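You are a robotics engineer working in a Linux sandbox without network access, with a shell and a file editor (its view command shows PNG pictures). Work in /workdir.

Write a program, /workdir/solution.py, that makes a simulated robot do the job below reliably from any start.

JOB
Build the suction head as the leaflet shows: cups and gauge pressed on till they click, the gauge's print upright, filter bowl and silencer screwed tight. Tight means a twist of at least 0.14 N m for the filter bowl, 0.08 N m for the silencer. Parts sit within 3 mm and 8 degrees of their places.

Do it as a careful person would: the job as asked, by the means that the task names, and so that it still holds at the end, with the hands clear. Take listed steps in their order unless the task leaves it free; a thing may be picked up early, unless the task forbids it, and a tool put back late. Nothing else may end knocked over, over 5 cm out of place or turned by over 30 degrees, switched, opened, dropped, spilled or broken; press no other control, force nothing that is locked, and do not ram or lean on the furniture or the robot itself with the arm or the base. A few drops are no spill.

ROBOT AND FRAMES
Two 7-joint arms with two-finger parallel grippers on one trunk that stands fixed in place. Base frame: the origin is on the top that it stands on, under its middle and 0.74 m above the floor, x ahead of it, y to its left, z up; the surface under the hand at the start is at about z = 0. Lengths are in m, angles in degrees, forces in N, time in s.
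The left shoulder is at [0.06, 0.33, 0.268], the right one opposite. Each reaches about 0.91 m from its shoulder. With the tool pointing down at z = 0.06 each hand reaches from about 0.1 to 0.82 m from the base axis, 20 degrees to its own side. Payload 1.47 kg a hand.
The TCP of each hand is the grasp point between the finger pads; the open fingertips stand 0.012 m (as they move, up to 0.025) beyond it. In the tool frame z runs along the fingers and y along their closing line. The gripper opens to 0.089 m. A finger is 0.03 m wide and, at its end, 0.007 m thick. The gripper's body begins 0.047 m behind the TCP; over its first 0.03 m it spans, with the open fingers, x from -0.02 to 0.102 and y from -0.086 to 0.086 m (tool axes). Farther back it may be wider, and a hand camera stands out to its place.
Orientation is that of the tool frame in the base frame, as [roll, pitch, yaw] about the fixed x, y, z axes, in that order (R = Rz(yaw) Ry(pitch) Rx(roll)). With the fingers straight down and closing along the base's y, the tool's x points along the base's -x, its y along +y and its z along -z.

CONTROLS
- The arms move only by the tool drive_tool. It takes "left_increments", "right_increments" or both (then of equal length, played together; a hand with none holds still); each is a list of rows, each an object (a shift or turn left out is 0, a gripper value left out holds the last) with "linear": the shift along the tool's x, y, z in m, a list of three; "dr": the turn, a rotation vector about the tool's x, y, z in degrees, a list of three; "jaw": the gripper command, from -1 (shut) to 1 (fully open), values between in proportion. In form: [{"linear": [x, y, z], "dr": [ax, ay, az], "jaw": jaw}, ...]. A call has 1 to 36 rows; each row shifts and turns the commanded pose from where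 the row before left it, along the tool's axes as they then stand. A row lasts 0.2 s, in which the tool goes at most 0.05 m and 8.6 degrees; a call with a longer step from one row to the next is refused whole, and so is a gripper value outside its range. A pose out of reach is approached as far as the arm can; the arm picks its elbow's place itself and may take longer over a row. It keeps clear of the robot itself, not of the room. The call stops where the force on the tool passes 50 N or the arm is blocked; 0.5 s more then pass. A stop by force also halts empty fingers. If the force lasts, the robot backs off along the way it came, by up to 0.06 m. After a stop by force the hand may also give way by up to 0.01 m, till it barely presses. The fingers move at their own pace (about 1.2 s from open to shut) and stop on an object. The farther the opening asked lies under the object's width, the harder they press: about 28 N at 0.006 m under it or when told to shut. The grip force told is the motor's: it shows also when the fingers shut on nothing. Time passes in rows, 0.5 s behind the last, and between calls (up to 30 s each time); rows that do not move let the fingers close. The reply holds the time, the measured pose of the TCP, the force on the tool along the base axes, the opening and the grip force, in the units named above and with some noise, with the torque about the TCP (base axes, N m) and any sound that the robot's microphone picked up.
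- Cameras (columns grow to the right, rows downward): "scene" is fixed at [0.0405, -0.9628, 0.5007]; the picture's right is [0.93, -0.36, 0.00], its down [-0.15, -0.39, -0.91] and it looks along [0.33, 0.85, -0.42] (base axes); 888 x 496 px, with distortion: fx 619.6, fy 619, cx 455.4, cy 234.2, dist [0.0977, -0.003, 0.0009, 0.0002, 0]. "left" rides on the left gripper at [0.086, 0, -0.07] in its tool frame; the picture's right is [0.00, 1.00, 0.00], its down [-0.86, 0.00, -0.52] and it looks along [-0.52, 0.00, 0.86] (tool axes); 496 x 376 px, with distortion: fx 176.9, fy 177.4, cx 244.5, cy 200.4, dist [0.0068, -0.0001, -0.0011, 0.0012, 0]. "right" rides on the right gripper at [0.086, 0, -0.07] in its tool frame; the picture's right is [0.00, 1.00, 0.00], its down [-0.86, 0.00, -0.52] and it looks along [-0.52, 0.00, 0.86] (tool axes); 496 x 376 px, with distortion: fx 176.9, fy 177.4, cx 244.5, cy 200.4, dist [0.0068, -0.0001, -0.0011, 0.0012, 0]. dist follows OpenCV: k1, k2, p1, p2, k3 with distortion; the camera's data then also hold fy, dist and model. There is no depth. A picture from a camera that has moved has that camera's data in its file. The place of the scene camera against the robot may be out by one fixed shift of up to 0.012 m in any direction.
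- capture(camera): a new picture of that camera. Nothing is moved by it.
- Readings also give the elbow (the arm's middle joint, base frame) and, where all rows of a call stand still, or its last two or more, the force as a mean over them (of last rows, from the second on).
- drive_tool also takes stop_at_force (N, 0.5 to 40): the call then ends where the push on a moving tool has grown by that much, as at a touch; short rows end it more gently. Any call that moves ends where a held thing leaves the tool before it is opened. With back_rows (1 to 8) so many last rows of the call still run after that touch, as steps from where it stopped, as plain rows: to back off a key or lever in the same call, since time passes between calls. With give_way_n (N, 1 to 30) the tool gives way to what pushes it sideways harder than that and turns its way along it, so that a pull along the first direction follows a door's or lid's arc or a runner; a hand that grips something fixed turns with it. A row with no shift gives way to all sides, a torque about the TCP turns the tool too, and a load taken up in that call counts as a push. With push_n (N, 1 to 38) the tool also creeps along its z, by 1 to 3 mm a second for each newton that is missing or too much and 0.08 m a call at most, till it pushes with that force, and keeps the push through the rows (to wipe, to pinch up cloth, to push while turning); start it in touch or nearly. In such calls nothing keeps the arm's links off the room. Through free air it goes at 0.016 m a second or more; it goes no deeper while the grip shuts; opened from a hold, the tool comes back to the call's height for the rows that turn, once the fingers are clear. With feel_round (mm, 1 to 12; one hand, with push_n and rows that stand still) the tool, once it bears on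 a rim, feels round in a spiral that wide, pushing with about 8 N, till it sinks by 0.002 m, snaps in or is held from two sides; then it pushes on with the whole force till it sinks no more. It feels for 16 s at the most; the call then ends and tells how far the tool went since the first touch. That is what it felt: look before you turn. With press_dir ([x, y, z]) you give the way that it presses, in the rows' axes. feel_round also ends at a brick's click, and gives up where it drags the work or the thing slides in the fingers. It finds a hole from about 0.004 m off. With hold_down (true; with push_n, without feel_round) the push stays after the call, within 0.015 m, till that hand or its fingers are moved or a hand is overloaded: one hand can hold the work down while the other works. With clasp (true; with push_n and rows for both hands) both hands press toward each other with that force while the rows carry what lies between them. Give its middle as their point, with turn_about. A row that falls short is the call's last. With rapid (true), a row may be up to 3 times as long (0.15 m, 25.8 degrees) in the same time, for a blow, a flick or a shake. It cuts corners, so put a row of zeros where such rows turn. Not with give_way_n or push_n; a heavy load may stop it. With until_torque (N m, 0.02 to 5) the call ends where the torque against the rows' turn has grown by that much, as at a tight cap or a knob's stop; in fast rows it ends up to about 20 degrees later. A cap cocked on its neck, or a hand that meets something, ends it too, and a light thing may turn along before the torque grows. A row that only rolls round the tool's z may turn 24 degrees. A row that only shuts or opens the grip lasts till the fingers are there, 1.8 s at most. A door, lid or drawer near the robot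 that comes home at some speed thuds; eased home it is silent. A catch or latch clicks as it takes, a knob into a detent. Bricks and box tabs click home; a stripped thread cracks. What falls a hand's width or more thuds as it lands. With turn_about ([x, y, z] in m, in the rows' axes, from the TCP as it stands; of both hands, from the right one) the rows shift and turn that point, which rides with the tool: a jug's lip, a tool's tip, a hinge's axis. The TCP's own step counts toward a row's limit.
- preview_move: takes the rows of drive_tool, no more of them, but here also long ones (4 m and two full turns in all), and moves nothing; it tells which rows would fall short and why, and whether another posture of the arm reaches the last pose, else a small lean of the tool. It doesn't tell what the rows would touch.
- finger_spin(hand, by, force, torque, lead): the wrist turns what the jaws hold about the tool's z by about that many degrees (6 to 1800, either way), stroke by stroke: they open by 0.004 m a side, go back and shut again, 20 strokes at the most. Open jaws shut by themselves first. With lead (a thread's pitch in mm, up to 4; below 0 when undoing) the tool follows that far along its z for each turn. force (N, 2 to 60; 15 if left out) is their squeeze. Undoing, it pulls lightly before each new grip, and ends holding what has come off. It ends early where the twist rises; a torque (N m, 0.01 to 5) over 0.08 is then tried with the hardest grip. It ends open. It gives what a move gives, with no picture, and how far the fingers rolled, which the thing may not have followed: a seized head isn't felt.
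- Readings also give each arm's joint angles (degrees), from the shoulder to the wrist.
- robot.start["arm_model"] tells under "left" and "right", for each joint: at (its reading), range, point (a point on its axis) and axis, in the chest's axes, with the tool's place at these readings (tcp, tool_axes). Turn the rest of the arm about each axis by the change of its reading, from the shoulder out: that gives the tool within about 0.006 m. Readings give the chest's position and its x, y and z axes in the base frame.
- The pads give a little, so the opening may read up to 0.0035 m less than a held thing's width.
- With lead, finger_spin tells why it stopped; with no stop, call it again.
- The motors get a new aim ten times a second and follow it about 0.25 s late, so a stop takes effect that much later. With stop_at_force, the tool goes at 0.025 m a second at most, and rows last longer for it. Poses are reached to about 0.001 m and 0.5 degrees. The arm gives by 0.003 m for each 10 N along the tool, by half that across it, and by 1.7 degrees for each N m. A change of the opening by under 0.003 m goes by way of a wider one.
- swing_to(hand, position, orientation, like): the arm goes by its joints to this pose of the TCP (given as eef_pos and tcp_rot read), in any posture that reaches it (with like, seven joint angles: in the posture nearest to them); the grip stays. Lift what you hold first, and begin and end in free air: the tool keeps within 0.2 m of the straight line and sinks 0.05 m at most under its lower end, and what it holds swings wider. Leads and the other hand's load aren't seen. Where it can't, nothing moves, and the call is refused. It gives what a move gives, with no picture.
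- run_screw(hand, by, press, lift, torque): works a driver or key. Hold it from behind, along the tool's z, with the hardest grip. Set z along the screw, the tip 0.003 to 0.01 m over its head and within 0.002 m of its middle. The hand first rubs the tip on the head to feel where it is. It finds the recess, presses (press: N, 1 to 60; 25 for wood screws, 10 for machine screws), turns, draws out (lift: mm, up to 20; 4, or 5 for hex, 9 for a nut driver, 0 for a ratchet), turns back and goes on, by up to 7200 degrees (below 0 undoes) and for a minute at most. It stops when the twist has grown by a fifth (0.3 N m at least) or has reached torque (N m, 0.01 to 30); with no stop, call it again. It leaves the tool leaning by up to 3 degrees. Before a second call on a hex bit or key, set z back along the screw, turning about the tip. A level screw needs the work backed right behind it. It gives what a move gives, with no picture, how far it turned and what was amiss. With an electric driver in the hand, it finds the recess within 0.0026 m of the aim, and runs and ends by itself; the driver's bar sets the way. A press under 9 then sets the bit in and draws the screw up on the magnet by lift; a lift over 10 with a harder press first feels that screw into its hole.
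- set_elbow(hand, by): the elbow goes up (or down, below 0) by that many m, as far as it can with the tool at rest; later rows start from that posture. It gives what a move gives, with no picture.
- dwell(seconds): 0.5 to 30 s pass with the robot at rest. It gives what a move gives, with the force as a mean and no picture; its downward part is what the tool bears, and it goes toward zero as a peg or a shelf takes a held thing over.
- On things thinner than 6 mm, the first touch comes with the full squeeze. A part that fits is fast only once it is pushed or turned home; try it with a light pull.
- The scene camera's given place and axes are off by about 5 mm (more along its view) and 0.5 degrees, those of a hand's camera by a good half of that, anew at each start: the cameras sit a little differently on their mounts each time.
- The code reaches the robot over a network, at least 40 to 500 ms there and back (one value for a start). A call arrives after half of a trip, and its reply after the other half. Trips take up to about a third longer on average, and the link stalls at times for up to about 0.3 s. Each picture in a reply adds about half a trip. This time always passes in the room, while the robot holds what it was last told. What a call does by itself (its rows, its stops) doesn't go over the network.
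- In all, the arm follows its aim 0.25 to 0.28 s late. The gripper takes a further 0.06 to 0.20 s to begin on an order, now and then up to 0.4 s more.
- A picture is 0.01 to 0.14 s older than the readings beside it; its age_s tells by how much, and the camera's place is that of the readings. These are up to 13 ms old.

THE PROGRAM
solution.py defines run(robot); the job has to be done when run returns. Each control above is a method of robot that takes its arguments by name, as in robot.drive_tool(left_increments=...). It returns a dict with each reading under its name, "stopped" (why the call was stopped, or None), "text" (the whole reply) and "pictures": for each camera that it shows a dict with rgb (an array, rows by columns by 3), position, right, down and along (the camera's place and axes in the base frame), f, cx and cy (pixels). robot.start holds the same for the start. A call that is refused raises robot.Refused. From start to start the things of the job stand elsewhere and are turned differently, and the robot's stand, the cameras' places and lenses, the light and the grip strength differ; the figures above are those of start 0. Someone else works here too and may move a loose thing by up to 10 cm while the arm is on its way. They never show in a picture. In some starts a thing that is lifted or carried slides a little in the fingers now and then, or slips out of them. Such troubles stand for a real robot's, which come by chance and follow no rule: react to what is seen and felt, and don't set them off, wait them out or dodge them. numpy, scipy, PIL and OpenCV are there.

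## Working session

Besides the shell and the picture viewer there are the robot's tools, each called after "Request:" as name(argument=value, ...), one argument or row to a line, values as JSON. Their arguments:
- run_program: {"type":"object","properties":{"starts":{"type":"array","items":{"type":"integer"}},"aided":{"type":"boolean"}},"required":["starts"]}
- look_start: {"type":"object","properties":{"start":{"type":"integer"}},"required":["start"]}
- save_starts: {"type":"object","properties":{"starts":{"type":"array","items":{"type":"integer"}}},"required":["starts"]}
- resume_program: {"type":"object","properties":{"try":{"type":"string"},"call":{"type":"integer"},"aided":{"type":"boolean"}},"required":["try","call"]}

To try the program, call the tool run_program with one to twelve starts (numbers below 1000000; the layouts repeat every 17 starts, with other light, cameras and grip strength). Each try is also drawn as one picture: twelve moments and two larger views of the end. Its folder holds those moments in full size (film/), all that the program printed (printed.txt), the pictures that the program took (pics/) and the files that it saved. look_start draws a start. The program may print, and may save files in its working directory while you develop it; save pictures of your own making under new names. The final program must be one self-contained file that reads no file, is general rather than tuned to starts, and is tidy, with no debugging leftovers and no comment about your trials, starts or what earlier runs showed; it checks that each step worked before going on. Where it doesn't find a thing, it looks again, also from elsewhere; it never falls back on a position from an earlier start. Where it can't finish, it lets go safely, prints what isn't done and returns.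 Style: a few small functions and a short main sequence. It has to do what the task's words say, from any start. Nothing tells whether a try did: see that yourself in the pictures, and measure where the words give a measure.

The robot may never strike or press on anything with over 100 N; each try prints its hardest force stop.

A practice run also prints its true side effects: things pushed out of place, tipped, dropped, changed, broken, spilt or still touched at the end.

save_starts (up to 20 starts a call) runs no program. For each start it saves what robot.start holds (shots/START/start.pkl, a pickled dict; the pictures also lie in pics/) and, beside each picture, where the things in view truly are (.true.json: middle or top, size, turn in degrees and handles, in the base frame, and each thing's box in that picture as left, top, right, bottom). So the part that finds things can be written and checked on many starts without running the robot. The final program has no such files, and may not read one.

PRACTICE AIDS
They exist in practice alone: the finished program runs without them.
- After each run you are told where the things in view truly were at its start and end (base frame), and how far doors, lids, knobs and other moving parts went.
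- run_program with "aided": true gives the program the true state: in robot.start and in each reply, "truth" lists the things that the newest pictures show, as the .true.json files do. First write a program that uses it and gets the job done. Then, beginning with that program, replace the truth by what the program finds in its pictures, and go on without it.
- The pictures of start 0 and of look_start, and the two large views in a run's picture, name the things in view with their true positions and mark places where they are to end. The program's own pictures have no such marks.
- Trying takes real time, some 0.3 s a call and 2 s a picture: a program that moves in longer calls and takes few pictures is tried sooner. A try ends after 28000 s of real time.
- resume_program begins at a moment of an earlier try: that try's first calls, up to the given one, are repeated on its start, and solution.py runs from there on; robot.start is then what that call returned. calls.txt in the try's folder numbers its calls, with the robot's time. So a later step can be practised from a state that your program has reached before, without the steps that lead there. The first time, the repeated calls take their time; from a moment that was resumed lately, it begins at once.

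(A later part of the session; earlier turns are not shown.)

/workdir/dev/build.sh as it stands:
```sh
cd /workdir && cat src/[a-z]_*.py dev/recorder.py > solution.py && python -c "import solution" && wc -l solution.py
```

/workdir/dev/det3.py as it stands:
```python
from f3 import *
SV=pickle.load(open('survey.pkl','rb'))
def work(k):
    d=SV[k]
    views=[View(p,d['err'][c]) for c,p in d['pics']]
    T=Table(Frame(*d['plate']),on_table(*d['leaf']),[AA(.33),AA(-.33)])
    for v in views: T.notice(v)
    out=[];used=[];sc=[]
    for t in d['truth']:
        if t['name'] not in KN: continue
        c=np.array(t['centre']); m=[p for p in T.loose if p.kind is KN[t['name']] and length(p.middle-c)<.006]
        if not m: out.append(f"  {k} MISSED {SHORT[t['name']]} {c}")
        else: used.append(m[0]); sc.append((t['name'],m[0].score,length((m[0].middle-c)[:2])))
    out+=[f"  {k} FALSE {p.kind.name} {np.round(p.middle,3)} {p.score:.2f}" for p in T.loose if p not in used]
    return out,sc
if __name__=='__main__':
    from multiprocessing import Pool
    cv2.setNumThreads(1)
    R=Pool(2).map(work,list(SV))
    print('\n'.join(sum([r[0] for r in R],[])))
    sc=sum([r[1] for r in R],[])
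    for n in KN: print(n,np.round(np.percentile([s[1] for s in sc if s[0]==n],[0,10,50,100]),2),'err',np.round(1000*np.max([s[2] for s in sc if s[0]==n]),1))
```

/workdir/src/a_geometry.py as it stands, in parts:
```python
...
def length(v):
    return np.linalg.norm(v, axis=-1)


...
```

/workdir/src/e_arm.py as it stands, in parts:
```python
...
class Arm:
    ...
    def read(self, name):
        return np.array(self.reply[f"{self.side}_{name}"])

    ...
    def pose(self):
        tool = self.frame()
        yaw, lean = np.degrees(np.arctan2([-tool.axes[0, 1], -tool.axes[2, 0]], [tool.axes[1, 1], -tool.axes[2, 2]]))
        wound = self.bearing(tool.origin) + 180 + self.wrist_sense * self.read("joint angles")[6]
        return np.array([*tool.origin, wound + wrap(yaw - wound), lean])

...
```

```bash
cd /workdir; cat src/i_survey* src/j_job*; cat dev/recorder.py
```

```text
# ---------------------------------------------------------------- looking round

def effort(arm, poses):
    """Roughly the seconds that it takes the arm to get to these poses."""
    here = arm.pose()
    return np.maximum(length(poses[:, :2] - here[:2]) / 0.2, abs(arm.twist(poses) - arm.twist(here)) / 35)


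def in_sight(poses, spots):
    """For each pose of the hand, which spots of the table its camera sees well."""
    away = spots[None, :, :2] - poses[:, None, :2]
    ahead = ring(1, 0, np.radians(poses[:, 3]))[:, None, :2]
    along, aside = (away * ahead).sum(2) + 0.086, (away * ahead[..., ::-1] * [-1, 1]).sum(2)
    height = poses[:, 2:3] + 0.03
    return (along > -0.22 * height) & (along < 0.78 * height) & (abs(aside) < 0.85 * height)


def table_spots(table):
    """Spots all over the table around the plate."""
    spots = table.plate.out(grid(np.arange(-0.5, 0.51, 0.025), np.arange(-0.3, 0.27, 0.025), [0]).reshape(-1, 3))
    u, v, _ = table.leaflet.into(spots).T
    return spots[((abs(u) > LEAFLET_HALF_WIDTH) | (v < 0)) & (spots[:, 0] > 0.02)]


def sweep(arm, table, height, twists):
    """Yield pictures until all of the table on this arm's side has been in view."""
    poses = grid(np.arange(0.24, 0.66, 0.08), np.arange(-120, 121, 12), twists).reshape(-1, 3)
    places = ring(poses[:, 0], height, np.radians(poses[:, 1])) + [*arm.shoulder, 0]
    poses = np.column_stack([places, poses[:, 1] + poses[:, 2], np.zeros(len(poses))])
    poses, spots = poses[(poses[:, 0] > 0.1) & (length(poses[:, :2]) > 0.2)], table_spots(table)
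    sight = in_sight(poses, spots[arm.distance(spots) <= arm.other.distance(spots)])
    park(arm.other, table)
    for _ in range(40):
        best = np.argmax(sight.sum(1) / (8 + effort(arm, poses)))
        if sight[best].sum() <= sight.shape[1] // 100:
            return
        if table.clearance(tool_frame(poses[best]).out(hand_points(OPEN))) > 0.03 and travel(arm, table, poses[best]):
            sight[:, sight[best].copy()] = False
            yield arm.look()
        sight[(length(poses[:, :2] - poses[best, :2]) < 0.06) & (abs(wrap(poses[:, 3] - poses[best, 3])) < 30)] = False


def look_at_plate(arm, table):
    """Pictures of the plate from three places, with the camera turned another way at each."""
    twists = (35, 125, 215) if arm.twist(arm.pose()) < 180 else (325, 235, 145)
    park(arm.other, table)
    for u, twist in zip(np.sign(arm.shoulder[1]) * np.array([0.06, 0, -0.06]), twists):
        away = table.plate.out(np.array([u, 0, 0]))[:2] - arm.shoulder
        spot = arm.shoulder + unit(away) * np.clip(length(away), 0.24, 0.64)
        if travel(arm, table, np.array([*spot, CARRY, arm.bearing(spot) + twist, 0])):
            yield arm.look()


def find_plate_and_leaflet(arms):
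    """Their rough places, from where the hands stand or else from higher up."""
    views = [arm.look() for arm in arms]
    for twist in (150, 210, 90, 270):
        plate_score, *plate = best_match(views, PLATE[2], plate_template, range(0, 360, 3))
        leaflet_score, *leaflet = best_match(views, 0, leaflet_template, range(plate[2] - 12, plate[2] + 13, 2))
        note("match", plate_score, leaflet_score)
        if plate_score > 1.4 and leaflet_score > 1:
            return on_table(*plate), on_table(*leaflet)
        for arm in arms:
            start, goal = arm.pose(), np.array([0.36, 0.6 * arm.shoulder[1], 0.38, twist, 0])
            arm.move(*np.linspace([*start[:2], goal[2], start[3], 0], goal, 8))
        views = [arm.look() for arm in arms]
    raise Lost("the plate and the leaflet aren't to be seen")


def survey(arms):
    """Find the plate, the leaflet and the loose parts, and calibrate the hand cameras."""
    table, views = Table(*find_plate_and_leaflet(arms), arms), []
    for arm in arms:
        views += look_at_plate(arm, table)
        views += sweep(arm, table, 0.23, range(30, 331, 60))
    table.plate = calibrate(arms, views, table.plate)
    for view in views:
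        table.notice(view)
    return table


def search(arms, table):
    """Yield pictures of the table, each round from elsewhere, and with each picture whether a round is over."""
    arms = sorted(arms, key=lambda arm: arm.parked)
    if not arms[0].parked:
        if arms[0].pose()[2] < CARRY - 0.02:
            arms[0].withdraw()
        yield arms[0].look(), False
    for again, (height, twists) in enumerate([(0.2, (60, 180, 300)), (0.26, (120, 240)), (0.18, (90, 150, 210, 270))]):
        for arm in sorted(arms, key=lambda arm: arm.parked):
            for view in sweep(arm, table, height, twists):
                yield view, again


def find(arms, table, kind):
    """The loose part of this kind to take next. If some are missing, they may have fallen and are looked for."""
    def known(score):
        return [part for part in table.loose if part.kind is kind and part.score > score]

    if len(known(1.2)) < table.wanted.count(kind):
        table.upset = kind
        for view, again in search(arms, table):
            table.notice(view)
            note("search", [(p.middle * 1000, p.axis[2], p.score) for p in known(0)])
            if len(known(1.2)) >= table.wanted.count(kind) or again and known(1):
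                break
    if not known(1):
        raise Lost(f"no {kind.name} is to be seen")
    working = min(arms, key=lambda arm: arm.parked)
    return max(known(1), key=lambda part: min(part.score, 1.3) + 0.1 * (part.bottom > 0.01) - 0.1 * working.distance(part.middle))


# ---------------------------------------------------------------- taking and setting down

PAD = np.array([0, 0, 0.012])                   # the middle of the finger pads in the tool frame
TWISTS = np.arange(15, 346, 15)
LEANS = 27, 15, 0, -15, -30, -45, -63           # beyond these the camera or the wrist meets the table
NEAR, FAR = 0.17, 0.72                          # the wrist works between these distances from a shoulder


def opening(part, closing):
    return round(np.ptp(part.span(closing)) + 0.012, 3)


@lru_cache
def least_height(lean):
    """How far over a surface the hand must stay at this lean."""
    return 0.003 - tool_frame([0, 0, 0, 0, lean]).out(hand_points(0.02))[:, 2].min()


def pose_with(point, spot, yaw, lean, level=0.0):
    """The pose that brings a point of the tool frame to a spot, or as near as the surface at that level allows."""
    x, y, z = spot - tool_frame([0, 0, 0, yaw, lean]).out(point)
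    return np.array([x, y, max(z, level + least_height(round(lean))), yaw, lean])


def awkwardness(arm, table, pose, width, but=None):
    """A cost in seconds for a tight place, a strained arm or a pose like one tried before; infinite if it won't do."""
    wrist = backed(pose, 0.25)
    near, far = min(arm.distance(wrist), arm.other.distance(wrist)), arm.distance(wrist)
    if near < NEAR or far > FAR or (gap := table.clearance(tool_frame(pose).out(hand_points(width)), but)) < 0.002:
        return np.inf
    strain = ramp(near, NEAR + 0.04, NEAR) + ramp(far, FAR - 0.06, FAR) + 0.2 * ramp(abs(arm.twist(pose) - 180), 135, 165)
    return max(6 - gap / 0.002, 0) ** 2 + 20 * strain + abs(pose[4]) / 10 + sum(likeness_of_poses(pose, old) for old in arm.tried)


def likeness_of_poses(poses, pose):
    return 15 * np.exp(-np.sum(((poses - pose) / [0.04, 0.04, 0.04, 30, 12]) ** 2, -1))


def approach(arm, table, poses, costs, goal, limit=1000):
    """Go to `goal(pose)` for the cheapest of these poses that is in reach, and return that pose."""
    poses = np.array(poses)
    costs = costs + effort(arm, poses)
    for _ in range(12):
        best = np.argmin(costs)
        if costs[best] > limit:
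            break
        park(arm.other, table)
        arm.tried.append(poses[best])
        if travel(arm, table, goal(poses[best]), poses[best]):
            return poses[best]
        costs += likeness_of_poses(poses, poses[best])
        costs[best] = np.inf
    return None


def grasps(arm, part):
    """Poses that take the part from all sides, also a little off its middle; a lying one across or end to end."""
    bearing = arm.bearing(part.middle)
    twists = (heading(part.axis) - bearing + np.arange(0, 360, 90)) % 360 if part.lying else TWISTS
    for yaw, lean, offset in product(bearing + twists, LEANS, (0, -0.007, 0.007)):
        ahead, closing, _ = about_z(yaw).T
        pinch = part.frame.out(part.kind.pinch)
        pinch += offset * ahead + (part.middle - pinch) @ closing * closing
        if part.axis[2] < 0.9 or lean > -40:
            yield pose_with(PAD, pinch, yaw, lean, part.bottom)


def righting(held, lean):
    """The hand's lean and the part's tilt for setting it down: upright if that can be, else lying, else as it is."""
    upright = heading(-held.axis[[2, 0]])
    for tilt in (0, 90, -90):
        if abs(held.axis[1]) < 0.3 and min(LEANS) - 3 < wrap(upright - tilt) < max(LEANS) + 3:
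            return wrap(upright - tilt), abs(tilt)
    return lean, 180


def placing(held, spot, yaw, lean):
    """The pose that sets a held part down on a spot, and how far the part has yet to sink from there."""
    turned = Part(held.kind, tool_frame([0, 0, 0, yaw, lean]).carry(held.frame))
    pose = pose_with(held.middle, spot + UP * (turned.middle[2] - turned.bottom), yaw, lean)
    return pose, pose[2] + turned.bottom


def take(arm, table, part, grasp):
    """From just behind this grasp, look at the part once more and take it."""
    width = opening(part, tool_frame(grasp).axes[:, 1])
    arm.grip(width)
    view = arm.look()
    table.loose.remove(part)
    fresh = part.refit(view, (4, 2, 1.25))
    table.add(fresh)
    table.notice(view)
    note("close", part.kind.name, fresh.frame.origin * 1000, fresh.axis, "score", fresh.score, "shift", (fresh.middle - part.middle) * 1000)
    fresh = next((other for other in table.loose if other.kind is part.kind and length(other.middle - part.middle) < 0.008), None)
    if fresh is None or abs(fresh.axis[2] - part.axis[2]) > 0.1 or fresh.axis @ part.axis < 0.97:
        raise Trouble("the part isn't as it was seen before")
    grasp = grasp + [*(fresh.middle - part.middle), wrap(heading(fresh.axis) - heading(part.axis)) * part.lying, 0]
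    if table.clearance(tool_frame(grasp).out(hand_points(width)), fresh) < 0.001:
        raise Trouble("there is no room for the fingers")
    table.loose.remove(fresh)
    arm.settle(backed(grasp, 0.035), 0.0012)
    arm.move(grasp, stop_at_force=8)
    if length(arm.pose()[:3] - grasp[:3]) > 0.004:
        raise Trouble("the fingers met something")
    arm.grip(0)
    note("grasp", arm.side, grasp, "off", (arm.pose() - grasp)[:3] * 1000, "width", arm.read("width") * 1000, width * 1000 - 12)
    if not 0.016 < arm.read("width") < width - 0.007:
        arm.grip(width)
        raise Trouble("the fingers didn't get the part")
    hold = arm.frame().regard(fresh.frame)
    hold.origin[1] -= arm.frame().into(fresh.middle)[1]
    arm.held = Part(part.kind, hold)


def check_hold(arm):
    """Measure in a picture how the part sits in the fingers now."""
    tool, old = arm.frame(), arm.held
    seen = Part(old.kind, tool.carry(old.frame)).refit(arm.look(), (4, 2, 1.25), HELD, tool.axes)
    arm.held = Part(old.kind, tool.regard(seen.frame))
    note("hold", (arm.held.frame.origin - old.frame.origin) * 1000, np.degrees(arm.held.axis[0] - old.axis[0]), seen.score,
         wrap(heading(arm.held.frame.axes[:, 0]) - heading(old.frame.axes[:, 0])))


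def let_go(arm, width):
    arm.grip(width)
    arm.withdraw()


def set_aside(arm, table):
    """Set the held part down on a free spot that both hands can work at."""
    held, spots, width = arm.held, table_spots(table), opening(arm.held, np.array([0, 1, 0]))
    lean, tilt = righting(held, arm.pose()[4])
    costs = length(spots[:, :2] - arm.pose()[:2]) + 20 * np.maximum(0.08 - table.gaps(spots, table.loose), 0)
    costs += sum(10 * np.maximum(abs(hand.distance(spots) - 0.44) - 0.17, 0) for hand in (arm, arm.other))
    poses = [placing(held, spot, arm.bearing(spot) + twist, lean)[0] for spot in spots[np.argsort(costs)[:60:3]] for twist in TWISTS[1::2]]
    costs = np.repeat(np.sort(costs)[:60:3], len(TWISTS[1::2])) * 20 + [awkwardness(arm, table, pose, width) for pose in poses]
    pose = approach(arm, table, poses, costs, lambda pose: pose + [0, 0, 0.02, 0, 0])
    if pose is None:
        raise Trouble("there is no place to set the part down")
    stopped = arm.lower(0.022, 3)
    part = Part(held.kind, arm.frame().carry(held.frame))
    note("aside", arm.pose(), "tilt", tilt, "bottom", part.bottom * 1000, stopped is not None)
    let_go(arm, width)
    if tilt == 0:
        table.add(Part(held.kind, on_table(*part.middle[:2], heading(part.frame.axes[:, 0])), 1.25))
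    table.notice(arm.look())


# ---------------------------------------------------------------- mounting

class Step:
    """A part's place: on which stud, how high its foot rests and must be to clear the stud (mm), and how it is fixed."""

    def __init__(self, kind, stud, rest, clear, clicks=False, torque=0.0, pitch=0.0):
        self.kind, self.clicks, self.torque, self.pitch = kind, clicks, torque, pitch
        self.seat, self.stroke = np.array([*STUDS[stud][0], rest]) * MM, (clear - rest) * MM


STEPS = [*[Step(SHORT_SLEEVE, stud, 34.5, 68) for stud in (2, 3)],
         *[Step(LONG_SLEEVE, stud, 34.5, 82) for stud in (0, 1, 4, 5)],
         *[Step(SMALL_CUP, stud, 58, 68, clicks=True) for stud in (2, 3)],
         *[Step(LARGE_CUP, stud, 72, 82, clicks=True) for stud in (0, 1, 4, 5)],
         Step(ELEMENT, 8, 44.5, 54),
         Step(BOWL, 8, 35, 78, torque=0.2, pitch=2),
         Step(SILENCER, 7, 34.5, 45, torque=0.12, pitch=1.5),
         Step(GAUGE, 6, 34.5, 46, clicks=True)]


def homes(arm, table, step, held):
    """The poses that put a held part in its place, the gauge with its print upright; none if it is held askew."""
    seat, twists = table.plate.out(step.seat), TWISTS
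    if held.axis[2] > -np.cos(np.radians(6)) or step.torque and abs(held.middle[0]) > 0.003:
        return []
    if step.kind is GAUGE:
        twists = [(heading(table.plate.axes[:, 0]) - heading(about_y(180) @ held.frame.axes[:, 0]) - arm.bearing(seat)) % 360]
    return [pose_with(held.frame.origin, seat, arm.bearing(seat) + twist, 0) for twist in twists]


def fetch(arms, table, step):
    """Take a part for this step, if possible so that the hand can mount it, or else so that it can right it."""
    @lru_cache
    def mounting(arm, *home):
        return awkwardness(arm, table, np.array(home), width)

    def cost(arm, grasp):
        held = Part(part.kind, tool_frame(grasp).regard(part.frame))
        lean, tilt = righting(held, grasp[4])
        aside = 30 + tilt / 2 + placing(held, np.zeros(3), 0, lean)[1] / MM
        onward = min([aside] + [mounting(arm, *home.round(3)) for home in homes(arm, table, step, held)])
        return onward + awkwardness(arm, table, grasp, opening(held, np.array([0, 1, 0])), part) + abs(held.middle[0]) / 0.002 * (not part.lying)

    part = find(arms, table, step.kind)
    width = round(2 * part.kind.radius + 0.012, 3)
    choices = [(arm, poses := list(grasps(arm, part)), np.array([cost(arm, pose) for pose in poses])) for arm in arms]
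    for arm, poses, costs in sorted(choices, key=lambda choice: choice[2].min() + 10 * choice[0].parked):
        note("plan", arm.side, part.middle * 1000, part.axis, np.round(costs.min(), 1), "of", [np.round(c[2].min(), 1) for c in choices])
        if (grasp := approach(arm, table, poses, costs, lambda pose: backed(pose, BACK))) is not None:
            take(arm, table, part, grasp)
            return arm
    table.loose.remove(part)
    raise Trouble("no hand can get at the part")


def bring(arm, table, step):
    """Carry the held part to just over its stud; returns the pose in which it will be home."""
    poses = homes(arm, table, step, arm.held)
    costs = [awkwardness(arm, table, pose, opening(arm.held, np.array([0, 1, 0]))) for pose in poses]
    if not poses or approach(arm, table, poses, costs, lambda pose: backed(pose, step.stroke + 0.01), 60) is None:
        raise Trouble("the part can't be mounted as it is held")
    check_hold(arm)
    here = arm.pose()
    home = min(homes(arm, table, step, arm.held), key=lambda pose: abs(pose[3] - here[3]), default=None)
    if home is None or abs(home[3] - here[3]) > 6 or length(home[:2] - here[:2]) > 0.006:
        raise Trouble("the part has slid in the fingers")
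    return home


def insert(arm, step, home):
    """Lower the held part over its stud until it bears, feeling round if it lands on the rim."""
    def on_rim():
        note("at", (arm.pose() - home)[:3] * 1000, arm.heard, arm.read("contact_force"))
        return arm.pose()[2] - home[2] > 0.0055 and "snap" not in arm.heard

    arm.settle(backed(home, step.stroke + 0.003), 0.0006)
    arm.heard = ""
    arm.lower(arm.pose()[2] - home[2] + 0.004, 5)
    if on_rim():
        arm.push(4)
    if on_rim():
        arm.push(8, feel_round=3)
    if on_rim():
        raise Trouble("the part doesn't go over its stud")


def press_home(arm):
    """Press until the part clicks; if no click is heard, try it with a light pull."""
    if "snap" not in arm.heard:
        arm.push(13)
    if "snap" not in arm.heard and not arm.lower(-0.008, 8):
        raise Trouble("the part doesn't click home")


def screw_tight(arm, step):
    """Turn until the torque is reached; if that comes too soon or not at all, the part is undone again."""
    held, rolled = arm.held, 0
    arm.push(6)
    for _ in range(3):
        reply = arm.spin(by=1440, torque=step.torque, lead=step.pitch)
        rolled += reply["fingers rolled"]
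        note("spun", rolled, reply["stopped"], reply.get("heard"))
        if "rose to the torque" in reply["text"]:
            if rolled / 360 * step.pitch > 3:
                return
            break
    arm.spin(by=-1440, lead=-step.pitch)
    arm.held = held
    raise Trouble("the thread doesn't take")


def check_print(arm, table, seat):
    gauge = Part(GAUGE, Frame(seat, table.plate.axes)).refit(arm.look())
    note("print", gauge.score, heading(table.plate.regard(gauge.frame).axes[:, 0]))
    if abs(heading(table.plate.regard(gauge.frame).axes[:, 0])) > 8:
        raise Lost("the gauge's print isn't upright")


def mount(arms, table, step):
    """Do one step; after a mishap the part is set aside or looked for, and the step is begun again."""
    seated = Part(step.kind, Frame(table.plate.out(step.seat), table.plate.axes), 1.25)
    table.upset, arms[0].tried, arms[1].tried = None, [], []
    for _ in range(12):
        try:
            for arm in arms:
                if arm.held:
                    set_aside(arm, table)
            arm = fetch(arms, table, step)
            home = bring(arm, table, step)
            insert(arm, step, home)
            if step.clicks:
                press_home(arm)
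            if step.torque:
                screw_tight(arm, step)
            break
        except Trouble as trouble:
            note("TROUBLE", trouble)
            table.upset, reason = step.kind, trouble
            if not arm.held and length(arm.pose()[:2] - seated.middle[:2]) < 0.01:
                table.add(seated)
    else:
        raise Lost(reason)
    let_go(arm, 2 * step.kind.radius + 0.012)
    table.mounted.append(seated)
    table.wanted.remove(step.kind)
    if step.kind is GAUGE:
        check_print(arm, table, seated.frame.origin)


def clear_hands(arms, table):
    for arm in arms:
        with suppress(Trouble):
            if arm.held:
                set_aside(arm, table)
            park(arm, table)


def run(robot):
    arms = left, right = Arm(robot, "left"), Arm(robot, "right")
    left.other, right.other, table = right, left, None
    try:
        table = survey(arms)
        for step in STEPS:
            note("STEP", step.kind.name, step.seat * 1000)
            mount(arms, table, step)
        print("The suction head is built.")
    except Lost as reason:
        print(f"Stopped: {reason}. Not mounted:", ", ".join(kind.name for kind in table.wanted) if table else "all parts")
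    if table:
        clear_hands(arms, table)


_run, _rec, _notes = run, None, []


def note(*items):
    def text(x):
        if isinstance(x, (np.ndarray, np.floating, float)):
            x = np.asarray(x, float)
            return str(np.round(x, 2 if abs(x).max() > 1 and x.size != 5 else 3).tolist())
        return str(x)
    _notes.append(f"{len(_rec.calls) if _rec else 0} {_rec.clock if _rec else 0:.0f}s " + " ".join(map(text, items)))


class _Recorder:
    def __init__(self, robot):
        self._robot, self.start, self.Refused, self.calls, self.clock = robot, robot.start, robot.Refused, [], 0

    def __getattr__(self, name):
        def call(**kw):
            try:
                reply = getattr(self._robot, name)(**kw)
            except self.Refused as e:
                self.calls.append((name, kw, {"refused": str(e)}))
                note("REFUSED", name, str(e)[:150])
                raise
            self.calls.append((name, kw, reply))
            self.clock = reply.get("clock", self.clock)
            if name == "drive_tool" and (reply["stopped"] and len(kw) == 1 or "out of reach" in reply["text"]):
                note("STOPPED", reply["stopped"], "out of reach" in reply["text"])
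            if reply.get("heard") not in (None, "snap"):
                note("HEARD", reply["heard"])
            return reply
        return call


def run(robot):
    import pickle
    global _rec
    _rec = _Recorder(robot)
    try:
        _run(_rec)
    finally:
        pickle.dump((robot.start, _rec.calls), open("log.pkl", "wb"))
        open("notes.txt", "w").write("\n".join(_notes) + "\n")
```

```bash
cd /workdir; python - <<'E'
import re
p='src/j_job.py'; s=open(p).read()
s=s.replace("""            if not arm.held and length(arm.pose()[:2] - seated.middle[:2]) < 0.01:
""","""            if any(not arm.held and length(arm.pose()[:2] - seated.middle[:2]) < 0.01 for arm in arms):
""")
open(p,'w').write(s)
E
sh dev/build.sh; cat dev/load.py; cat dev/show.py; cd dev; timeout 550 python det3.py | tail -8
```

```text
1124 solution.py
from util import *
import glob,time,json,os
SHORT={'short spacer sleeve':'short','long spacer sleeve':'long','small suction cup':'red','large suction cup':'blue','filter element':'element','filter bowl':'bowl','silencer':'silencer','vacuum gauge':'gauge'}
def src(g,pat='[a-z]'):
    for f in sorted(glob.glob(f'/workdir/src/{pat}_*.py')): exec(compile(open(f).read(),f,'exec'),g)
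def note(*a): pass
class A:
    def __init__(s): s.camera_error=np.zeros(6)
def survey_logs(): return sorted(glob.glob('/workdir/runs/00[78]_start*/log.pkl'),key=lambda f:int(f.split('start')[1].split('/')[0]))
import sys,pickle,glob,numpy as np,re
np.set_printoptions(suppress=True,linewidth=220,precision=3)
run,a,b=sys.argv[1],int(sys.argv[2]),int(sys.argv[3])
s,calls=pickle.load(open(f'/workdir/runs/{run}/log.pkl','rb'))
for i in range(a,min(b,len(calls))):
    n,kw,r=calls[i]
    side=kw.get('hand') or kw.get('camera') or ('left' if 'left_increments' in kw else 'right')
    rows=kw.get(side+'_increments',[])
    opt={k:v for k,v in kw.items() if 'incr' not in k and k not in('hand','camera')}
    if n=='preview_move' or 'refused' in r:
        print(i+1,n[:7],side[0],len(rows),(r.get('text') or r.get('refused')).replace('\n',' | ')[:int(sys.argv[4]) if len(sys.argv)>4 else 200]);continue
    if n=='capture': print(i+1,'capture',side[0]);continue
    extra=[l for l in r['text'].split('\n') if not re.match(r'(clock|left_|right_|chest|stops so)',l)]
    print(i+1,n[:5],side[0],len(rows),opt or '',np.array(r[side+'_eef_pos']),np.round(r[side+'_tcp_rot']),'q',np.round(r[side+'_joint angles']).astype(int),'w',r[side+'_width'],' | '.join(extra)[:int(sys.argv[4]) if len(sys.argv)>4 else 200])
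short spacer sleeve [1.78 1.97 2.12 2.36] err 1.5
long spacer sleeve [1.86 1.98 2.14 2.29] err 1.6
small suction cup [2.33 2.46 2.72 2.96] err 1.6
large suction cup [1.49 2.67 3.   3.42] err 2.3
filter element [2.11 2.21 2.51 2.94] err 1.0
filter bowl [1.64 1.75 2.04 2.52] err 2.6
silencer [1.9  1.98 2.09 2.27] err 1.5
vacuum gauge [2.22 2.46 2.69 2.81] err 1.9
```

Request:
run_program(
  starts=[0,4,5,12,13,10],
  aided=true,
)

```text
start 0: the program ran to its end; ended at 94 s after 60 calls; force stops 0; side effects: none; picture: runs/011_start0/film.png
truly, at the start (base frame, m): long spacer sleeve middle [0.234, 0.383, 0.019], turned 68.0 degrees; long spacer sleeve middle [0.466, 0.215, 0.019], turned -138.0 degrees; short spacer sleeve middle [0.184, 0.297, 0.012], turned 101.0 degrees; short spacer sleeve middle [0.235, 0.101, 0.012], turned 17.0 degrees; long spacer sleeve middle [0.358, 0.281, 0.019], turned -35.0 degrees; long spacer sleeve middle [0.299, -0.002, 0.019], turned 129.0 degrees; filter element middle [0.483, 0.276, 0.017], turned 138.0 degrees; large suction cup middle [0.287, -0.316, 0.015], turned -86.0 degrees; large suction cup middle [0.496, -0.157, 0.015], turned -52.0 degrees; large suction cup middle [0.274, -0.071, 0.015], turned -24.0 degrees; large suction cup middle [0.249, -0.232, 0.015], turned -40.0 degrees; small suction cup middle [0.345, -0.322, 0.015], turned 99.0 degrees; small suction cup middle [0.35, -0.439, 0.015], turned 74.0 degrees; filter bowl middle [0.5, -0.065, 0.026], turned -110.0 degrees; silencer middle [0.318, -0.513, 0.023], turned -50.0 degrees; vacuum gauge middle [0.434, -0.238, 0.015], turned -1.0 degrees
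truly, at the end (base frame, m): long spacer sleeve middle [0.234, 0.383, 0.019], turned 68.0 degrees; long spacer sleeve middle [0.466, 0.215, 0.019], turned -138.0 degrees; short spacer sleeve middle [0.184, 0.297, 0.012], turned 101.0 degrees; short spacer sleeve middle [0.235, 0.101, 0.012], turned 17.0 degrees; long spacer sleeve middle [0.358, 0.281, 0.019], turned -35.0 degrees; long spacer sleeve middle [0.299, -0.002, 0.019], turned 129.0 degrees; filter element middle [0.483, 0.276, 0.017], turned 138.0 degrees; large suction cup middle [0.287, -0.316, 0.015], turned -86.0 degrees; large suction cup middle [0.496, -0.157, 0.015], turned -52.0 degrees; large suction cup middle [0.274, -0.071, 0.015], turned -24.0 degrees; large suction cup middle [0.249, -0.232, 0.015], turned -40.0 degrees; small suction cup middle [0.345, -0.322, 0.015], turned 99.0 degrees; small suction cup middle [0.35, -0.439, 0.015], turned 74.0 degrees; filter bowl middle [0.5, -0.065, 0.026], turned -110.0 degrees; silencer middle [0.318, -0.513, 0.023], turned -50.0 degrees; vacuum gauge middle [0.434, -0.238, 0.015], turned -1.0 degrees
Stopped: the plate doesn't look as it should. Not mounted: all parts

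start 4: the program ran to its end; ended at 68 s after 54 calls; force stops 0; side effects: none; picture: runs/011_start4/film.png
truly, at the start (base frame, m): long spacer sleeve middle [0.07, 0.207, 0.019], turned 159.0 degrees; long spacer sleeve middle [0.183, 0.065, 0.019], turned 179.0 degrees; short spacer sleeve middle [0.163, 0.186, 0.012], turned -50.0 degrees; short spacer sleeve middle [0.058, 0.123, 0.012], turned -109.0 degrees; long spacer sleeve middle [0.288, 0.269, 0.019], turned 97.0 degrees; long spacer sleeve middle [0.427, 0.057, 0.019], turned -120.0 degrees; filter element middle [0.282, -0.188, 0.017], turned -128.0 degrees; large suction cup middle [0.732, -0.246, 0.015], turned 52.0 degrees; large suction cup middle [0.431, -0.337, 0.015], turned -112.0 degrees; large suction cup middle [0.45, -0.435, 0.015], turned 179.0 degrees; large suction cup middle [0.652, -0.408, 0.015], turned -17.0 degrees; small suction cup middle [0.5, -0.277, 0.015], turned 49.0 degrees; small suction cup middle [0.648, -0.163, 0.015], turned -32.0 degrees; filter bowl middle [0.214, 0.123, 0.026], turned 72.0 degrees; silencer middle [0.445, -0.025, 0.023], turned 26.0 degrees; vacuum gauge middle [0.558, -0.137, 0.015], turned -27.0 degrees
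truly, at the end (base frame, m): long spacer sleeve middle [0.07, 0.207, 0.019], turned 159.0 degrees; long spacer sleeve middle [0.183, 0.065, 0.019], turned 179.0 degrees; short spacer sleeve middle [0.163, 0.186, 0.012], turned -50.0 degrees; short spacer sleeve middle [0.058, 0.123, 0.012], turned -109.0 degrees; long spacer sleeve middle [0.288, 0.269, 0.019], turned 97.0 degrees; long spacer sleeve middle [0.427, 0.057, 0.019], turned -120.0 degrees; filter element middle [0.282, -0.188, 0.017], turned -128.0 degrees; large suction cup middle [0.732, -0.246, 0.015], turned 52.0 degrees; large suction cup middle [0.431, -0.337, 0.015], turned -112.0 degrees; large suction cup middle [0.45, -0.435, 0.015], turned 179.0 degrees; large suction cup middle [0.652, -0.408, 0.015], turned -17.0 degrees; small suction cup middle [0.5, -0.277, 0.015], turned 49.0 degrees; small suction cup middle [0.648, -0.163, 0.015], turned -32.0 degrees; filter bowl middle [0.214, 0.123, 0.026], turned 72.0 degrees; silencer middle [0.445, -0.025, 0.023], turned 26.0 degrees; vacuum gauge middle [0.558, -0.137, 0.015], turned -27.0 degrees
Stopped: the plate doesn't look as it should. Not mounted: all parts

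start 5: the program ran to its end; ended at 915 s after 464 calls; force stops 0; side effects: none; picture: runs/011_start5/film.png
truly, at the start (base frame, m): long spacer sleeve middle [0.43, 0.177, 0.019], turned 69.0 degrees; long spacer sleeve middle [0.349, 0.344, 0.019], turned -37.0 degrees; short spacer sleeve middle [0.275, 0.278, 0.012], turned -148.0 degrees; short spacer sleeve middle [0.153, 0.092, 0.012], turned 50.0 degrees; long spacer sleeve middle [0.219, 0.269, 0.019], turned -88.0 degrees; long spacer sleeve middle [0.358, 0.221, 0.019], turned -26.0 degrees; filter element middle [0.122, 0.214, 0.017], turned -5.0 degrees; large suction cup middle [0.072, 0.114, 0.015], turned -31.0 degrees; large suction cup middle [0.103, -0.144, 0.015], turned 82.0 degrees; large suction cup middle [0.385, 0.09, 0.015], turned 104.0 degrees; large suction cup middle [0.269, -0.285, 0.015], turned 99.0 degrees; small suction cup middle [0.242, -0.128, 0.015], turned -27.0 degrees; small suction cup middle [0.396, -0.021, 0.015], turned -93.0 degrees; filter bowl middle [0.105, 0.42, 0.026], turned -142.0 degrees; silencer middle [0.152, -0.192, 0.023], turned 73.0 degrees; vacuum gauge middle [0.443, -0.236, 0.015], turned -89.0 degrees
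truly, at the end (base frame, m): long spacer sleeve middle [0.235, 0.068, 0.053], turned 20.0 degrees; long spacer sleeve middle [0.235, 0.202, 0.053], turned -52.0 degrees; short spacer sleeve middle [0.235, 0.135, 0.046], turned 132.0 degrees; short spacer sleeve middle [0.305, 0.136, 0.046], turned 21.0 degrees; long spacer sleeve middle [0.305, 0.202, 0.053], turned -104.0 degrees; long spacer sleeve middle [0.305, 0.068, 0.053], turned -37.0 degrees; filter element middle [0.298, -0.002, 0.061], turned -24.0 degrees; large suction cup middle [0.235, 0.068, 0.087], turned -27.0 degrees; large suction cup middle [0.235, 0.202, 0.087], turned 175.0 degrees; large suction cup middle [0.305, 0.202, 0.087], turned 96.0 degrees; large suction cup middle [0.305, 0.068, 0.087], turned 177.0 degrees; small suction cup middle [0.235, 0.135, 0.073], turned 39.0 degrees; small suction cup middle [0.305, 0.135, 0.073], turned -55.0 degrees; filter bowl middle [0.298, -0.002, 0.061], turned 33.0 degrees; silencer middle [0.238, -0.048, 0.057], turned 78.0 degrees; vacuum gauge middle [0.235, 0.01, 0.049], turned -81.0 degrees
Stopped: the gauge's print isn't upright. Not mounted:

start 12: the program ran to its end; ended at 81 s after 60 calls; force stops 0; side effects: none; picture: runs/011_start12/film.png
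truly, at the start (base frame, m): long spacer sleeve middle [0.248, 0.066, 0.019], turned -39.0 degrees; long spacer sleeve middle [0.291, -0.079, 0.019], turned -90.0 degrees; short spacer sleeve middle [0.496, 0.24, 0.012], turned -67.0 degrees; short spacer sleeve middle [0.545, 0.247, 0.012], turned 105.0 degrees; long spacer sleeve middle [0.356, 0.222, 0.019], turned -153.0 degrees; long spacer sleeve middle [0.376, 0.173, 0.019], turned -163.0 degrees; filter element middle [0.486, 0.074, 0.017], turned -167.0 degrees; large suction cup middle [0.347, -0.403, 0.015], turned -173.0 degrees; large suction cup middle [0.21, -0.123, 0.015], turned -115.0 degrees; large suction cup middle [0.429, -0.318, 0.015], turned -170.0 degrees; small suction cup middle [0.476, -0.16, 0.015], turned 15.0 degrees; small suction cup middle [0.164, -0.27, 0.015], turned -79.0 degrees; filter bowl middle [0.256, 0.332, 0.026], turned -60.0 degrees; silencer middle [0.213, -0.434, 0.023], turned 109.0 degrees; vacuum gauge middle [0.34, -0.305, 0.015], turned -159.0 degrees; leaflet middle [0.656, -0.008, 0.133], turned -89.0 degrees
truly, at the end (base frame, m): long spacer sleeve middle [0.248, 0.066, 0.019], turned -39.0 degrees; long spacer sleeve middle [0.291, -0.079, 0.019], turned -90.0 degrees; short spacer sleeve middle [0.496, 0.24, 0.012], turned -67.0 degrees; short spacer sleeve middle [0.545, 0.247, 0.012], turned 105.0 degrees; long spacer sleeve middle [0.356, 0.222, 0.019], turned -153.0 degrees; long spacer sleeve middle [0.376, 0.173, 0.019], turned -163.0 degrees; filter element middle [0.486, 0.074, 0.017], turned -167.0 degrees; large suction cup middle [0.347, -0.403, 0.015], turned -173.0 degrees; large suction cup middle [0.119, -0.45, 0.015], turned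 -72.0 degrees; large suction cup middle [0.21, -0.123, 0.015], turned -115.0 degrees; large suction cup middle [0.429, -0.318, 0.015], turned -170.0 degrees; small suction cup middle [0.476, -0.16, 0.015], turned 15.0 degrees; small suction cup middle [0.164, -0.27, 0.015], turned -79.0 degrees; filter bowl middle [0.256, 0.332, 0.026], turned -60.0 degrees; silencer middle [0.213, -0.434, 0.023], turned 109.0 degrees; vacuum gauge middle [0.34, -0.305, 0.015], turned -159.0 degrees
Stopped: the plate doesn't look as it should. Not mounted: all parts

start 13: the program ran to its end; ended at 1100 s after 612 calls; force stops 18, the hardest at 50 N; side effects: none; picture: runs/011_start13/film.png
truly, at the start (base frame, m): long spacer sleeve middle [0.321, 0.526, 0.019], turned 43.0 degrees; long spacer sleeve middle [0.347, 0.265, 0.019], turned -81.0 degrees; short spacer sleeve middle [0.41, 0.39, 0.012], turned -167.0 degrees; short spacer sleeve middle [0.213, 0.404, 0.012], turned 146.0 degrees; long spacer sleeve middle [0.224, 0.139, 0.019], turned -14.0 degrees; filter element middle [0.418, 0.044, 0.017], turned -56.0 degrees; large suction cup middle [0.299, -0.231, 0.015], turned 70.0 degrees; large suction cup middle [0.356, -0.1, 0.015], turned -147.0 degrees; large suction cup middle [0.053, -0.085, 0.015], turned -170.0 degrees; large suction cup middle [0.465, -0.284, 0.015], turned -8.0 degrees; small suction cup middle [0.191, 0.078, 0.015], turned -103.0 degrees; small suction cup middle [0.432, -0.38, 0.015], turned 92.0 degrees; filter bowl middle [0.281, 0.376, 0.026], turned -13.0 degrees; silencer middle [0.277, -0.132, 0.023], turned 1.0 degrees; vacuum gauge middle [0.402, -0.219, 0.015], turned -15.0 degrees; leaflet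 middle [0.566, 0.071, 0.133], turned -92.0 degrees
truly, at the end (base frame, m): long spacer sleeve middle [0.354, 0.068, 0.053], turned -111.0 degrees; long spacer sleeve middle [0.284, 0.202, 0.053], turned -115.0 degrees; short spacer sleeve middle [0.285, 0.135, 0.046], turned -176.0 degrees; short spacer sleeve middle [0.355, 0.135, 0.046], turned 42.0 degrees; long spacer sleeve middle [0.355, 0.203, 0.053], turned 30.0 degrees; long spacer sleeve middle [0.286, 0.068, 0.053], turned -93.0 degrees; filter element middle [0.348, -0.002, 0.061], turned -56.0 degrees; large suction cup middle [0.355, 0.202, 0.087], turned 108.0 degrees; large suction cup middle [0.355, 0.068, 0.087], turned -116.0 degrees; large suction cup middle [0.285, 0.202, 0.087], turned -179.0 degrees; large suction cup middle [0.285, 0.068, 0.087], turned 106.0 degrees; small suction cup middle [0.355, 0.135, 0.073], turned -104.0 degrees; small suction cup middle [0.285, 0.135, 0.073], turned 165.0 degrees; filter bowl middle [0.348, -0.002, 0.066], turned -99.0 degrees; silencer middle [0.277, -0.132, 0.023], turned 1.0 degrees; vacuum gauge middle [0.402, -0.219, 0.015], turned -15.0 degrees
Stopped: no filter bowl is to be seen. Not mounted: filter bowl, silencer, gauge

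start 10: the program ran to its end; ended at 92 s after 63 calls; force stops 0; side effects: none; picture: runs/011_start10/film.png
truly, at the start (base frame, m): long spacer sleeve middle [0.252, 0.107, 0.019], turned -140.0 degrees; long spacer sleeve middle [0.26, -0.117, 0.019], turned 50.0 degrees; short spacer sleeve middle [0.235, 0.023, 0.012], turned 156.0 degrees; short spacer sleeve middle [0.113, 0.124, 0.012], turned 75.0 degrees; long spacer sleeve middle [0.333, 0.181, 0.019], turned -49.0 degrees; long spacer sleeve middle [0.307, 0.285, 0.019], turned -71.0 degrees; filter element middle [0.18, 0.164, 0.017], turned 176.0 degrees; large suction cup middle [0.176, -0.253, 0.015], turned -91.0 degrees; large suction cup middle [0.453, -0.113, 0.015], turned -19.0 degrees; large suction cup middle [0.451, -0.239, 0.015], turned -88.0 degrees; large suction cup middle [0.504, -0.18, 0.015], turned 91.0 degrees; small suction cup middle [0.508, -0.398, 0.015], turned 147.0 degrees; small suction cup middle [0.363, -0.264, 0.015], turned -2.0 degrees; filter bowl middle [0.396, 0.14, 0.026], turned -41.0 degrees; silencer middle [0.47, -0.549, 0.023], turned -133.0 degrees; vacuum gauge middle [0.288, -0.235, 0.015], turned -8.0 degrees
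truly, at the end (base frame, m): long spacer sleeve middle [0.252, 0.107, 0.019], turned -140.0 degrees; long spacer sleeve middle [0.26, -0.117, 0.019], turned 50.0 degrees; short spacer sleeve middle [0.235, 0.023, 0.012], turned 156.0 degrees; short spacer sleeve middle [0.113, 0.124, 0.012], turned 75.0 degrees; long spacer sleeve middle [0.333, 0.181, 0.019], turned -49.0 degrees; long spacer sleeve middle [0.307, 0.285, 0.019], turned -71.0 degrees; filter element middle [0.18, 0.164, 0.017], turned 176.0 degrees; large suction cup middle [0.176, -0.253, 0.015], turned -91.0 degrees; large suction cup middle [0.453, -0.113, 0.015], turned -19.0 degrees; large suction cup middle [0.451, -0.239, 0.015], turned -88.0 degrees; large suction cup middle [0.504, -0.18, 0.015], turned 91.0 degrees; small suction cup middle [0.508, -0.398, 0.015], turned 147.0 degrees; small suction cup middle [0.363, -0.264, 0.015], turned -2.0 degrees; filter bowl middle [0.396, 0.14, 0.026], turned -41.0 degrees; silencer middle [0.47, -0.549, 0.023], turned -133.0 degrees; vacuum gauge middle [0.288, -0.235, 0.015], turned -8.0 degrees
Stopped: the plate doesn't look as it should. Not mounted: all parts
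```

```bash
cd /workdir; grep -h -E "calibrated|match" runs/011_start*/notes.txt | cut -c1-200; grep -v -E "^[0-9]+ [0-9]+s (at|close|plan|grasp|hold|calib|match)" runs/011_start5/notes.txt | cut -c1-170; echo; grep -v -E "^[0-9]+ [0-9]+s (at|close|plan|grasp|hold|calib|match|search)" runs/011_start13/notes.txt | cut -c1-170
```

```text
2 0s match 2.01 1.65
60 94s calibrated [0.37, -0.07, -90.03] [-2.76, 3.31, 0.85, -6.07, 1.99, 3.25, 0.72, -0.42, 2.52, -2.92, -2.05, -2.22] 0.16
2 0s match 1.95 1.59
63 92s calibrated [0.37, -0.07, -90.03] [-1.71, -0.05, -3.84, 4.94, 0.38, -0.6, 2.64, -1.88, 1.08, -2.89, -3.42, 1.73] 0.136
2 0s match 2.1 1.72
60 80s calibrated [0.37, -0.07, -89.92] [-0.81, -1.28, -1.9, -1.01, -0.88, -1.68, -0.03, 0.97, -1.29, -3.93, -0.23, -2.29] 0.142
2 0s match 2.07 1.62
63 103s calibrated [0.32, 0.08, -89.98] [-2.14, -0.21, 2.13, -3.41, 1.38, -7.16, -1.99, -1.28, -1.25, -0.85, 3.79, -3.97] 0.527
2 0s match 2.07 1.78
54 68s calibrated [0.38, -0.07, -44.98] [-2.02, -4.2, -1.3, 2.57, 2.76, 1.26, -0.4, -0.59, -0.51, -1.4, 2.1, 2.15] 0.137
2 0s match 2.09 1.69
62 105s calibrated [0.27, 0.08, -89.93] [-2.73, -1.06, -2.92, 1.13, 4.17, -0.74, 0.99, -0.39, 1.9, -2.49, 1.96, 0.18] 0.701
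62 105s STEP short sleeve [-55.0, 35.0, 34.5]
80 148s STEP short sleeve [-55.0, -35.0, 34.5]
88 161s TROUBLE the fingers didn't get the part
90 162s search [(array([318.40419115, 347.58013178,  11.6       ]), np.float64(1.0), np.float64(2.173074236403393))]
112 206s STEP long sleeve [-122.0, 35.0, 34.5]
130 232s STEP long sleeve [-122.0, -35.0, 34.5]
148 261s STEP long sleeve [12.0, 35.0, 34.5]
163 283s STEP long sleeve [12.0, -35.0, 34.5]
178 306s STEP small cup [-55.0, 35.0, 58.0]
194 327s STEP small cup [-55.0, -35.0, 58.0]
212 354s STEP large cup [-122.0, 35.0, 72.0]
222 373s STOPPED stopped in row 8 (left hand): the held thing left the tool; the commanded pose is now the measured one False
222 373s HEARD thud
222 373s TROUBLE the part slipped out of the fingers
223 373s search [(array([385.12058675,  90.30532074,  14.85      ]), np.float64(1.0), np.float64(3.0898731416317853)), (array([ 102.97282089, -144.59358745,   14.85      
226 377s search [(array([385.12058675,  90.30532074,  14.85      ]), np.float64(1.0), np.float64(3.0898731416317853)), (array([ 102.97282089, -144.59358745,   14.85      
229 381s search [(array([385.12058675,  90.30532074,  14.85      ]), np.float64(1.0), np.float64(3.0898731416317853)), (array([ 102.97282089, -144.59358745,   14.85      
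232 385s search [(array([385.12058675,  90.30532074,  14.85      ]), np.float64(1.0), np.float64(3.0898731416317853)), (array([ 102.97282089, -144.59358745,   14.85      
235 391s search [(array([385.12058675,  90.30532074,  14.85      ]), np.float64(1.0), np.float64(3.0898731416317853)), (array([ 102.97282089, -144.59358745,   14.85      
238 396s search [(array([385.12058675,  90.30532074,  14.85      ]), np.float64(1.0), np.float64(3.0898731416317853)), (array([ 102.97282089, -144.59358745,   14.85      
242 410s search [(array([385.12058675,  90.30532074,  14.85      ]), np.float64(1.0), np.float64(3.0898731416317853)), (array([ 102.97282089, -144.59358745,   14.85      
262 440s STEP large cup [-122.0, -35.0, 72.0]
269 450s TROUBLE the part can't be mounted as it is held
273 457s aside [0.316, -0.18, 0.032, 57.674, 14.9] tilt 180 bottom 0.019 True
295 492s STEP large cup [12.0, 35.0, 72.0]
302 504s TROUBLE the part can't be mounted as it is held
306 512s aside [0.338, -0.168, 0.032, 149.518, -56.202] tilt 0 bottom 0.92 True
326 542s STEP large cup [12.0, -35.0, 72.0]
343 567s STEP filter element [82.0, 28.0, 44.5]
350 580s TROUBLE the part can't be mounted as it is held
355 591s aside [0.339, -0.148, 0.037, 180.95, -29.8] tilt 0 bottom 0.063 False
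373 615s STEP filter bowl [82.0, 28.0, 35.0]
380 629s TROUBLE the part can't be mounted as it is held
384 638s aside [0.302, -0.16, 0.055, 235.045, 26.9] tilt 0 bottom 0.166 True
404 729s spun 890.0 the twist at the wrist rose to the torque asked for None
406 731s STEP silencer [128.0, -32.0, 34.5]
413 742s TROUBLE the part can't be mounted as it is held
417 749s aside [0.297, -0.161, 0.046, 85.248, -15.1] tilt 0 bottom -0.523 True
440 849s spun 1010.0 None None
441 872s spun 1097.0 the twist at the wrist rose to the torque asked for None
443 875s STEP gauge [70.0, -35.0, 34.5]
462 907s print 2.26 9.0

63 103s STEP short sleeve [-55.0, 35.0, 34.5]
71 129s STOPPED None True
83 148s STEP short sleeve [-55.0, -35.0, 34.5]
102 182s STEP long sleeve [-122.0, 35.0, 34.5]
109 195s TROUBLE the part can't be mounted as it is held
113 205s aside [0.133, 0.006, 0.038, 190.364, 26.9] tilt 0 bottom -0.26 True
132 234s STEP long sleeve [-122.0, -35.0, 34.5]
149 259s STEP long sleeve [12.0, 35.0, 34.5]
164 286s STEP long sleeve [12.0, -35.0, 34.5]
180 315s STEP small cup [-55.0, 35.0, 58.0]
197 339s STEP small cup [-55.0, -35.0, 58.0]
220 378s STEP large cup [-122.0, 35.0, 72.0]
227 391s TROUBLE the part can't be mounted as it is held
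231 398s aside [0.149, -0.072, 0.031, 131.97, 27.401] tilt 0 bottom -0.273 True
253 433s STEP large cup [-122.0, -35.0, 72.0]
270 460s STEP large cup [12.0, 35.0, 72.0]
290 489s STEP large cup [12.0, -35.0, 72.0]
308 519s STEP filter element [82.0, 28.0, 44.5]
323 541s STEP filter bowl [82.0, 28.0, 35.0]
340 582s TROUBLE the part doesn't go over its stud
341 583s STOPPED stopped in row 3 (left hand): the held thing left the tool; the commanded pose is now the measured one False
341 583s TROUBLE the part slipped out of the fingers
349 597s STOPPED stopped in row 2 (left hand): the force on the tool passed its limit at 50 N (the readings are from after the stop); the commanded pose is now the measur
351 599s STOPPED stopped in row 2 (left hand): the force on the tool passed its limit at 50 N (the readings are from after the stop); the commanded pose is now the measur
352 600s STOPPED stopped in row 3 (left hand): the held thing left the tool; the commanded pose is now the measured one False
352 600s TROUBLE the part slipped out of the fingers
360 613s STOPPED stopped in row 3 (left hand): the force on the tool passed its limit at 50 N (the readings are from after the stop); the commanded pose is now the measur
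362 615s STOPPED stopped in row 2 (left hand): the force on the tool passed its limit at 50 N (the readings are from after the stop); the commanded pose is now the measur
363 616s STOPPED stopped in row 3 (left hand): the held thing left the tool; the commanded pose is now the measured one False
363 616s TROUBLE the part slipped out of the fingers
373 640s STOPPED stopped in row 2 (right hand): the force on the tool passed its limit at 50 N (the readings are from after the stop); the commanded pose is now the measu
375 641s STOPPED stopped in row 2 (right hand): the force on the tool passed its limit at 50 N (the readings are from after the stop); the commanded pose is now the measu
376 642s STOPPED stopped in row 2 (right hand): the force on the tool passed its limit at 50 N (the readings are from after the stop); the commanded pose is now the measu
378 644s STOPPED stopped in row 2 (right hand): the force on the tool passed its limit at 50 N (the readings are from after the stop); the commanded pose is now the measu
379 645s STOPPED stopped in row 3 (right hand): the held thing left the tool; the commanded pose is now the measured one False
379 645s TROUBLE the part slipped out of the fingers
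388 666s STOPPED stopped in row 2 (right hand): the force on the tool passed its limit at 50 N (the readings are from after the stop); the commanded pose is now the measu
390 667s STOPPED stopped in row 2 (right hand): the force on the tool passed its limit at 50 N (the readings are from after the stop); the commanded pose is now the measu
391 668s STOPPED stopped in row 2 (right hand): the force on the tool passed its limit at 50 N (the readings are from after the stop); the commanded pose is now the measu
393 670s STOPPED stopped in row 2 (right hand): the force on the tool passed its limit at 50 N (the readings are from after the stop); the commanded pose is now the measu
394 671s STOPPED stopped in row 3 (right hand): the held thing left the tool; the commanded pose is now the measured one False
394 671s TROUBLE the part slipped out of the fingers
406 703s STOPPED stopped in row 3 (left hand): the force on the tool passed its limit at 50 N (the readings are from after the stop); the commanded pose is now the measur
408 704s STOPPED stopped in row 2 (left hand): the force on the tool passed its limit at 50 N (the readings are from after the stop); the commanded pose is now the measur
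409 706s STOPPED stopped in row 3 (left hand): the held thing left the tool; the commanded pose is now the measured one False
409 706s TROUBLE the part slipped out of the fingers
416 720s TROUBLE the part can't be mounted as it is held
417 721s STOPPED stopped in row 2 (left hand): the force on the tool passed its limit at 50 N (the readings are from after the stop); the commanded pose is now the measur
419 723s STOPPED stopped in row 2 (left hand): the force on the tool passed its limit at 50 N (the readings are from after the stop); the commanded pose is now the measur
420 724s STOPPED stopped in row 2 (left hand): the force on the tool passed its limit at 50 N (the readings are from after the stop); the commanded pose is now the measur
422 726s STOPPED stopped in row 2 (left hand): the force on the tool passed its limit at 50 N (the readings are from after the stop); the commanded pose is now the measur
423 727s STOPPED stopped in row 3 (left hand): the held thing left the tool; the commanded pose is now the measured one False
423 727s TROUBLE the part slipped out of the fingers
471 821s TROUBLE the part isn't as it was seen before
```

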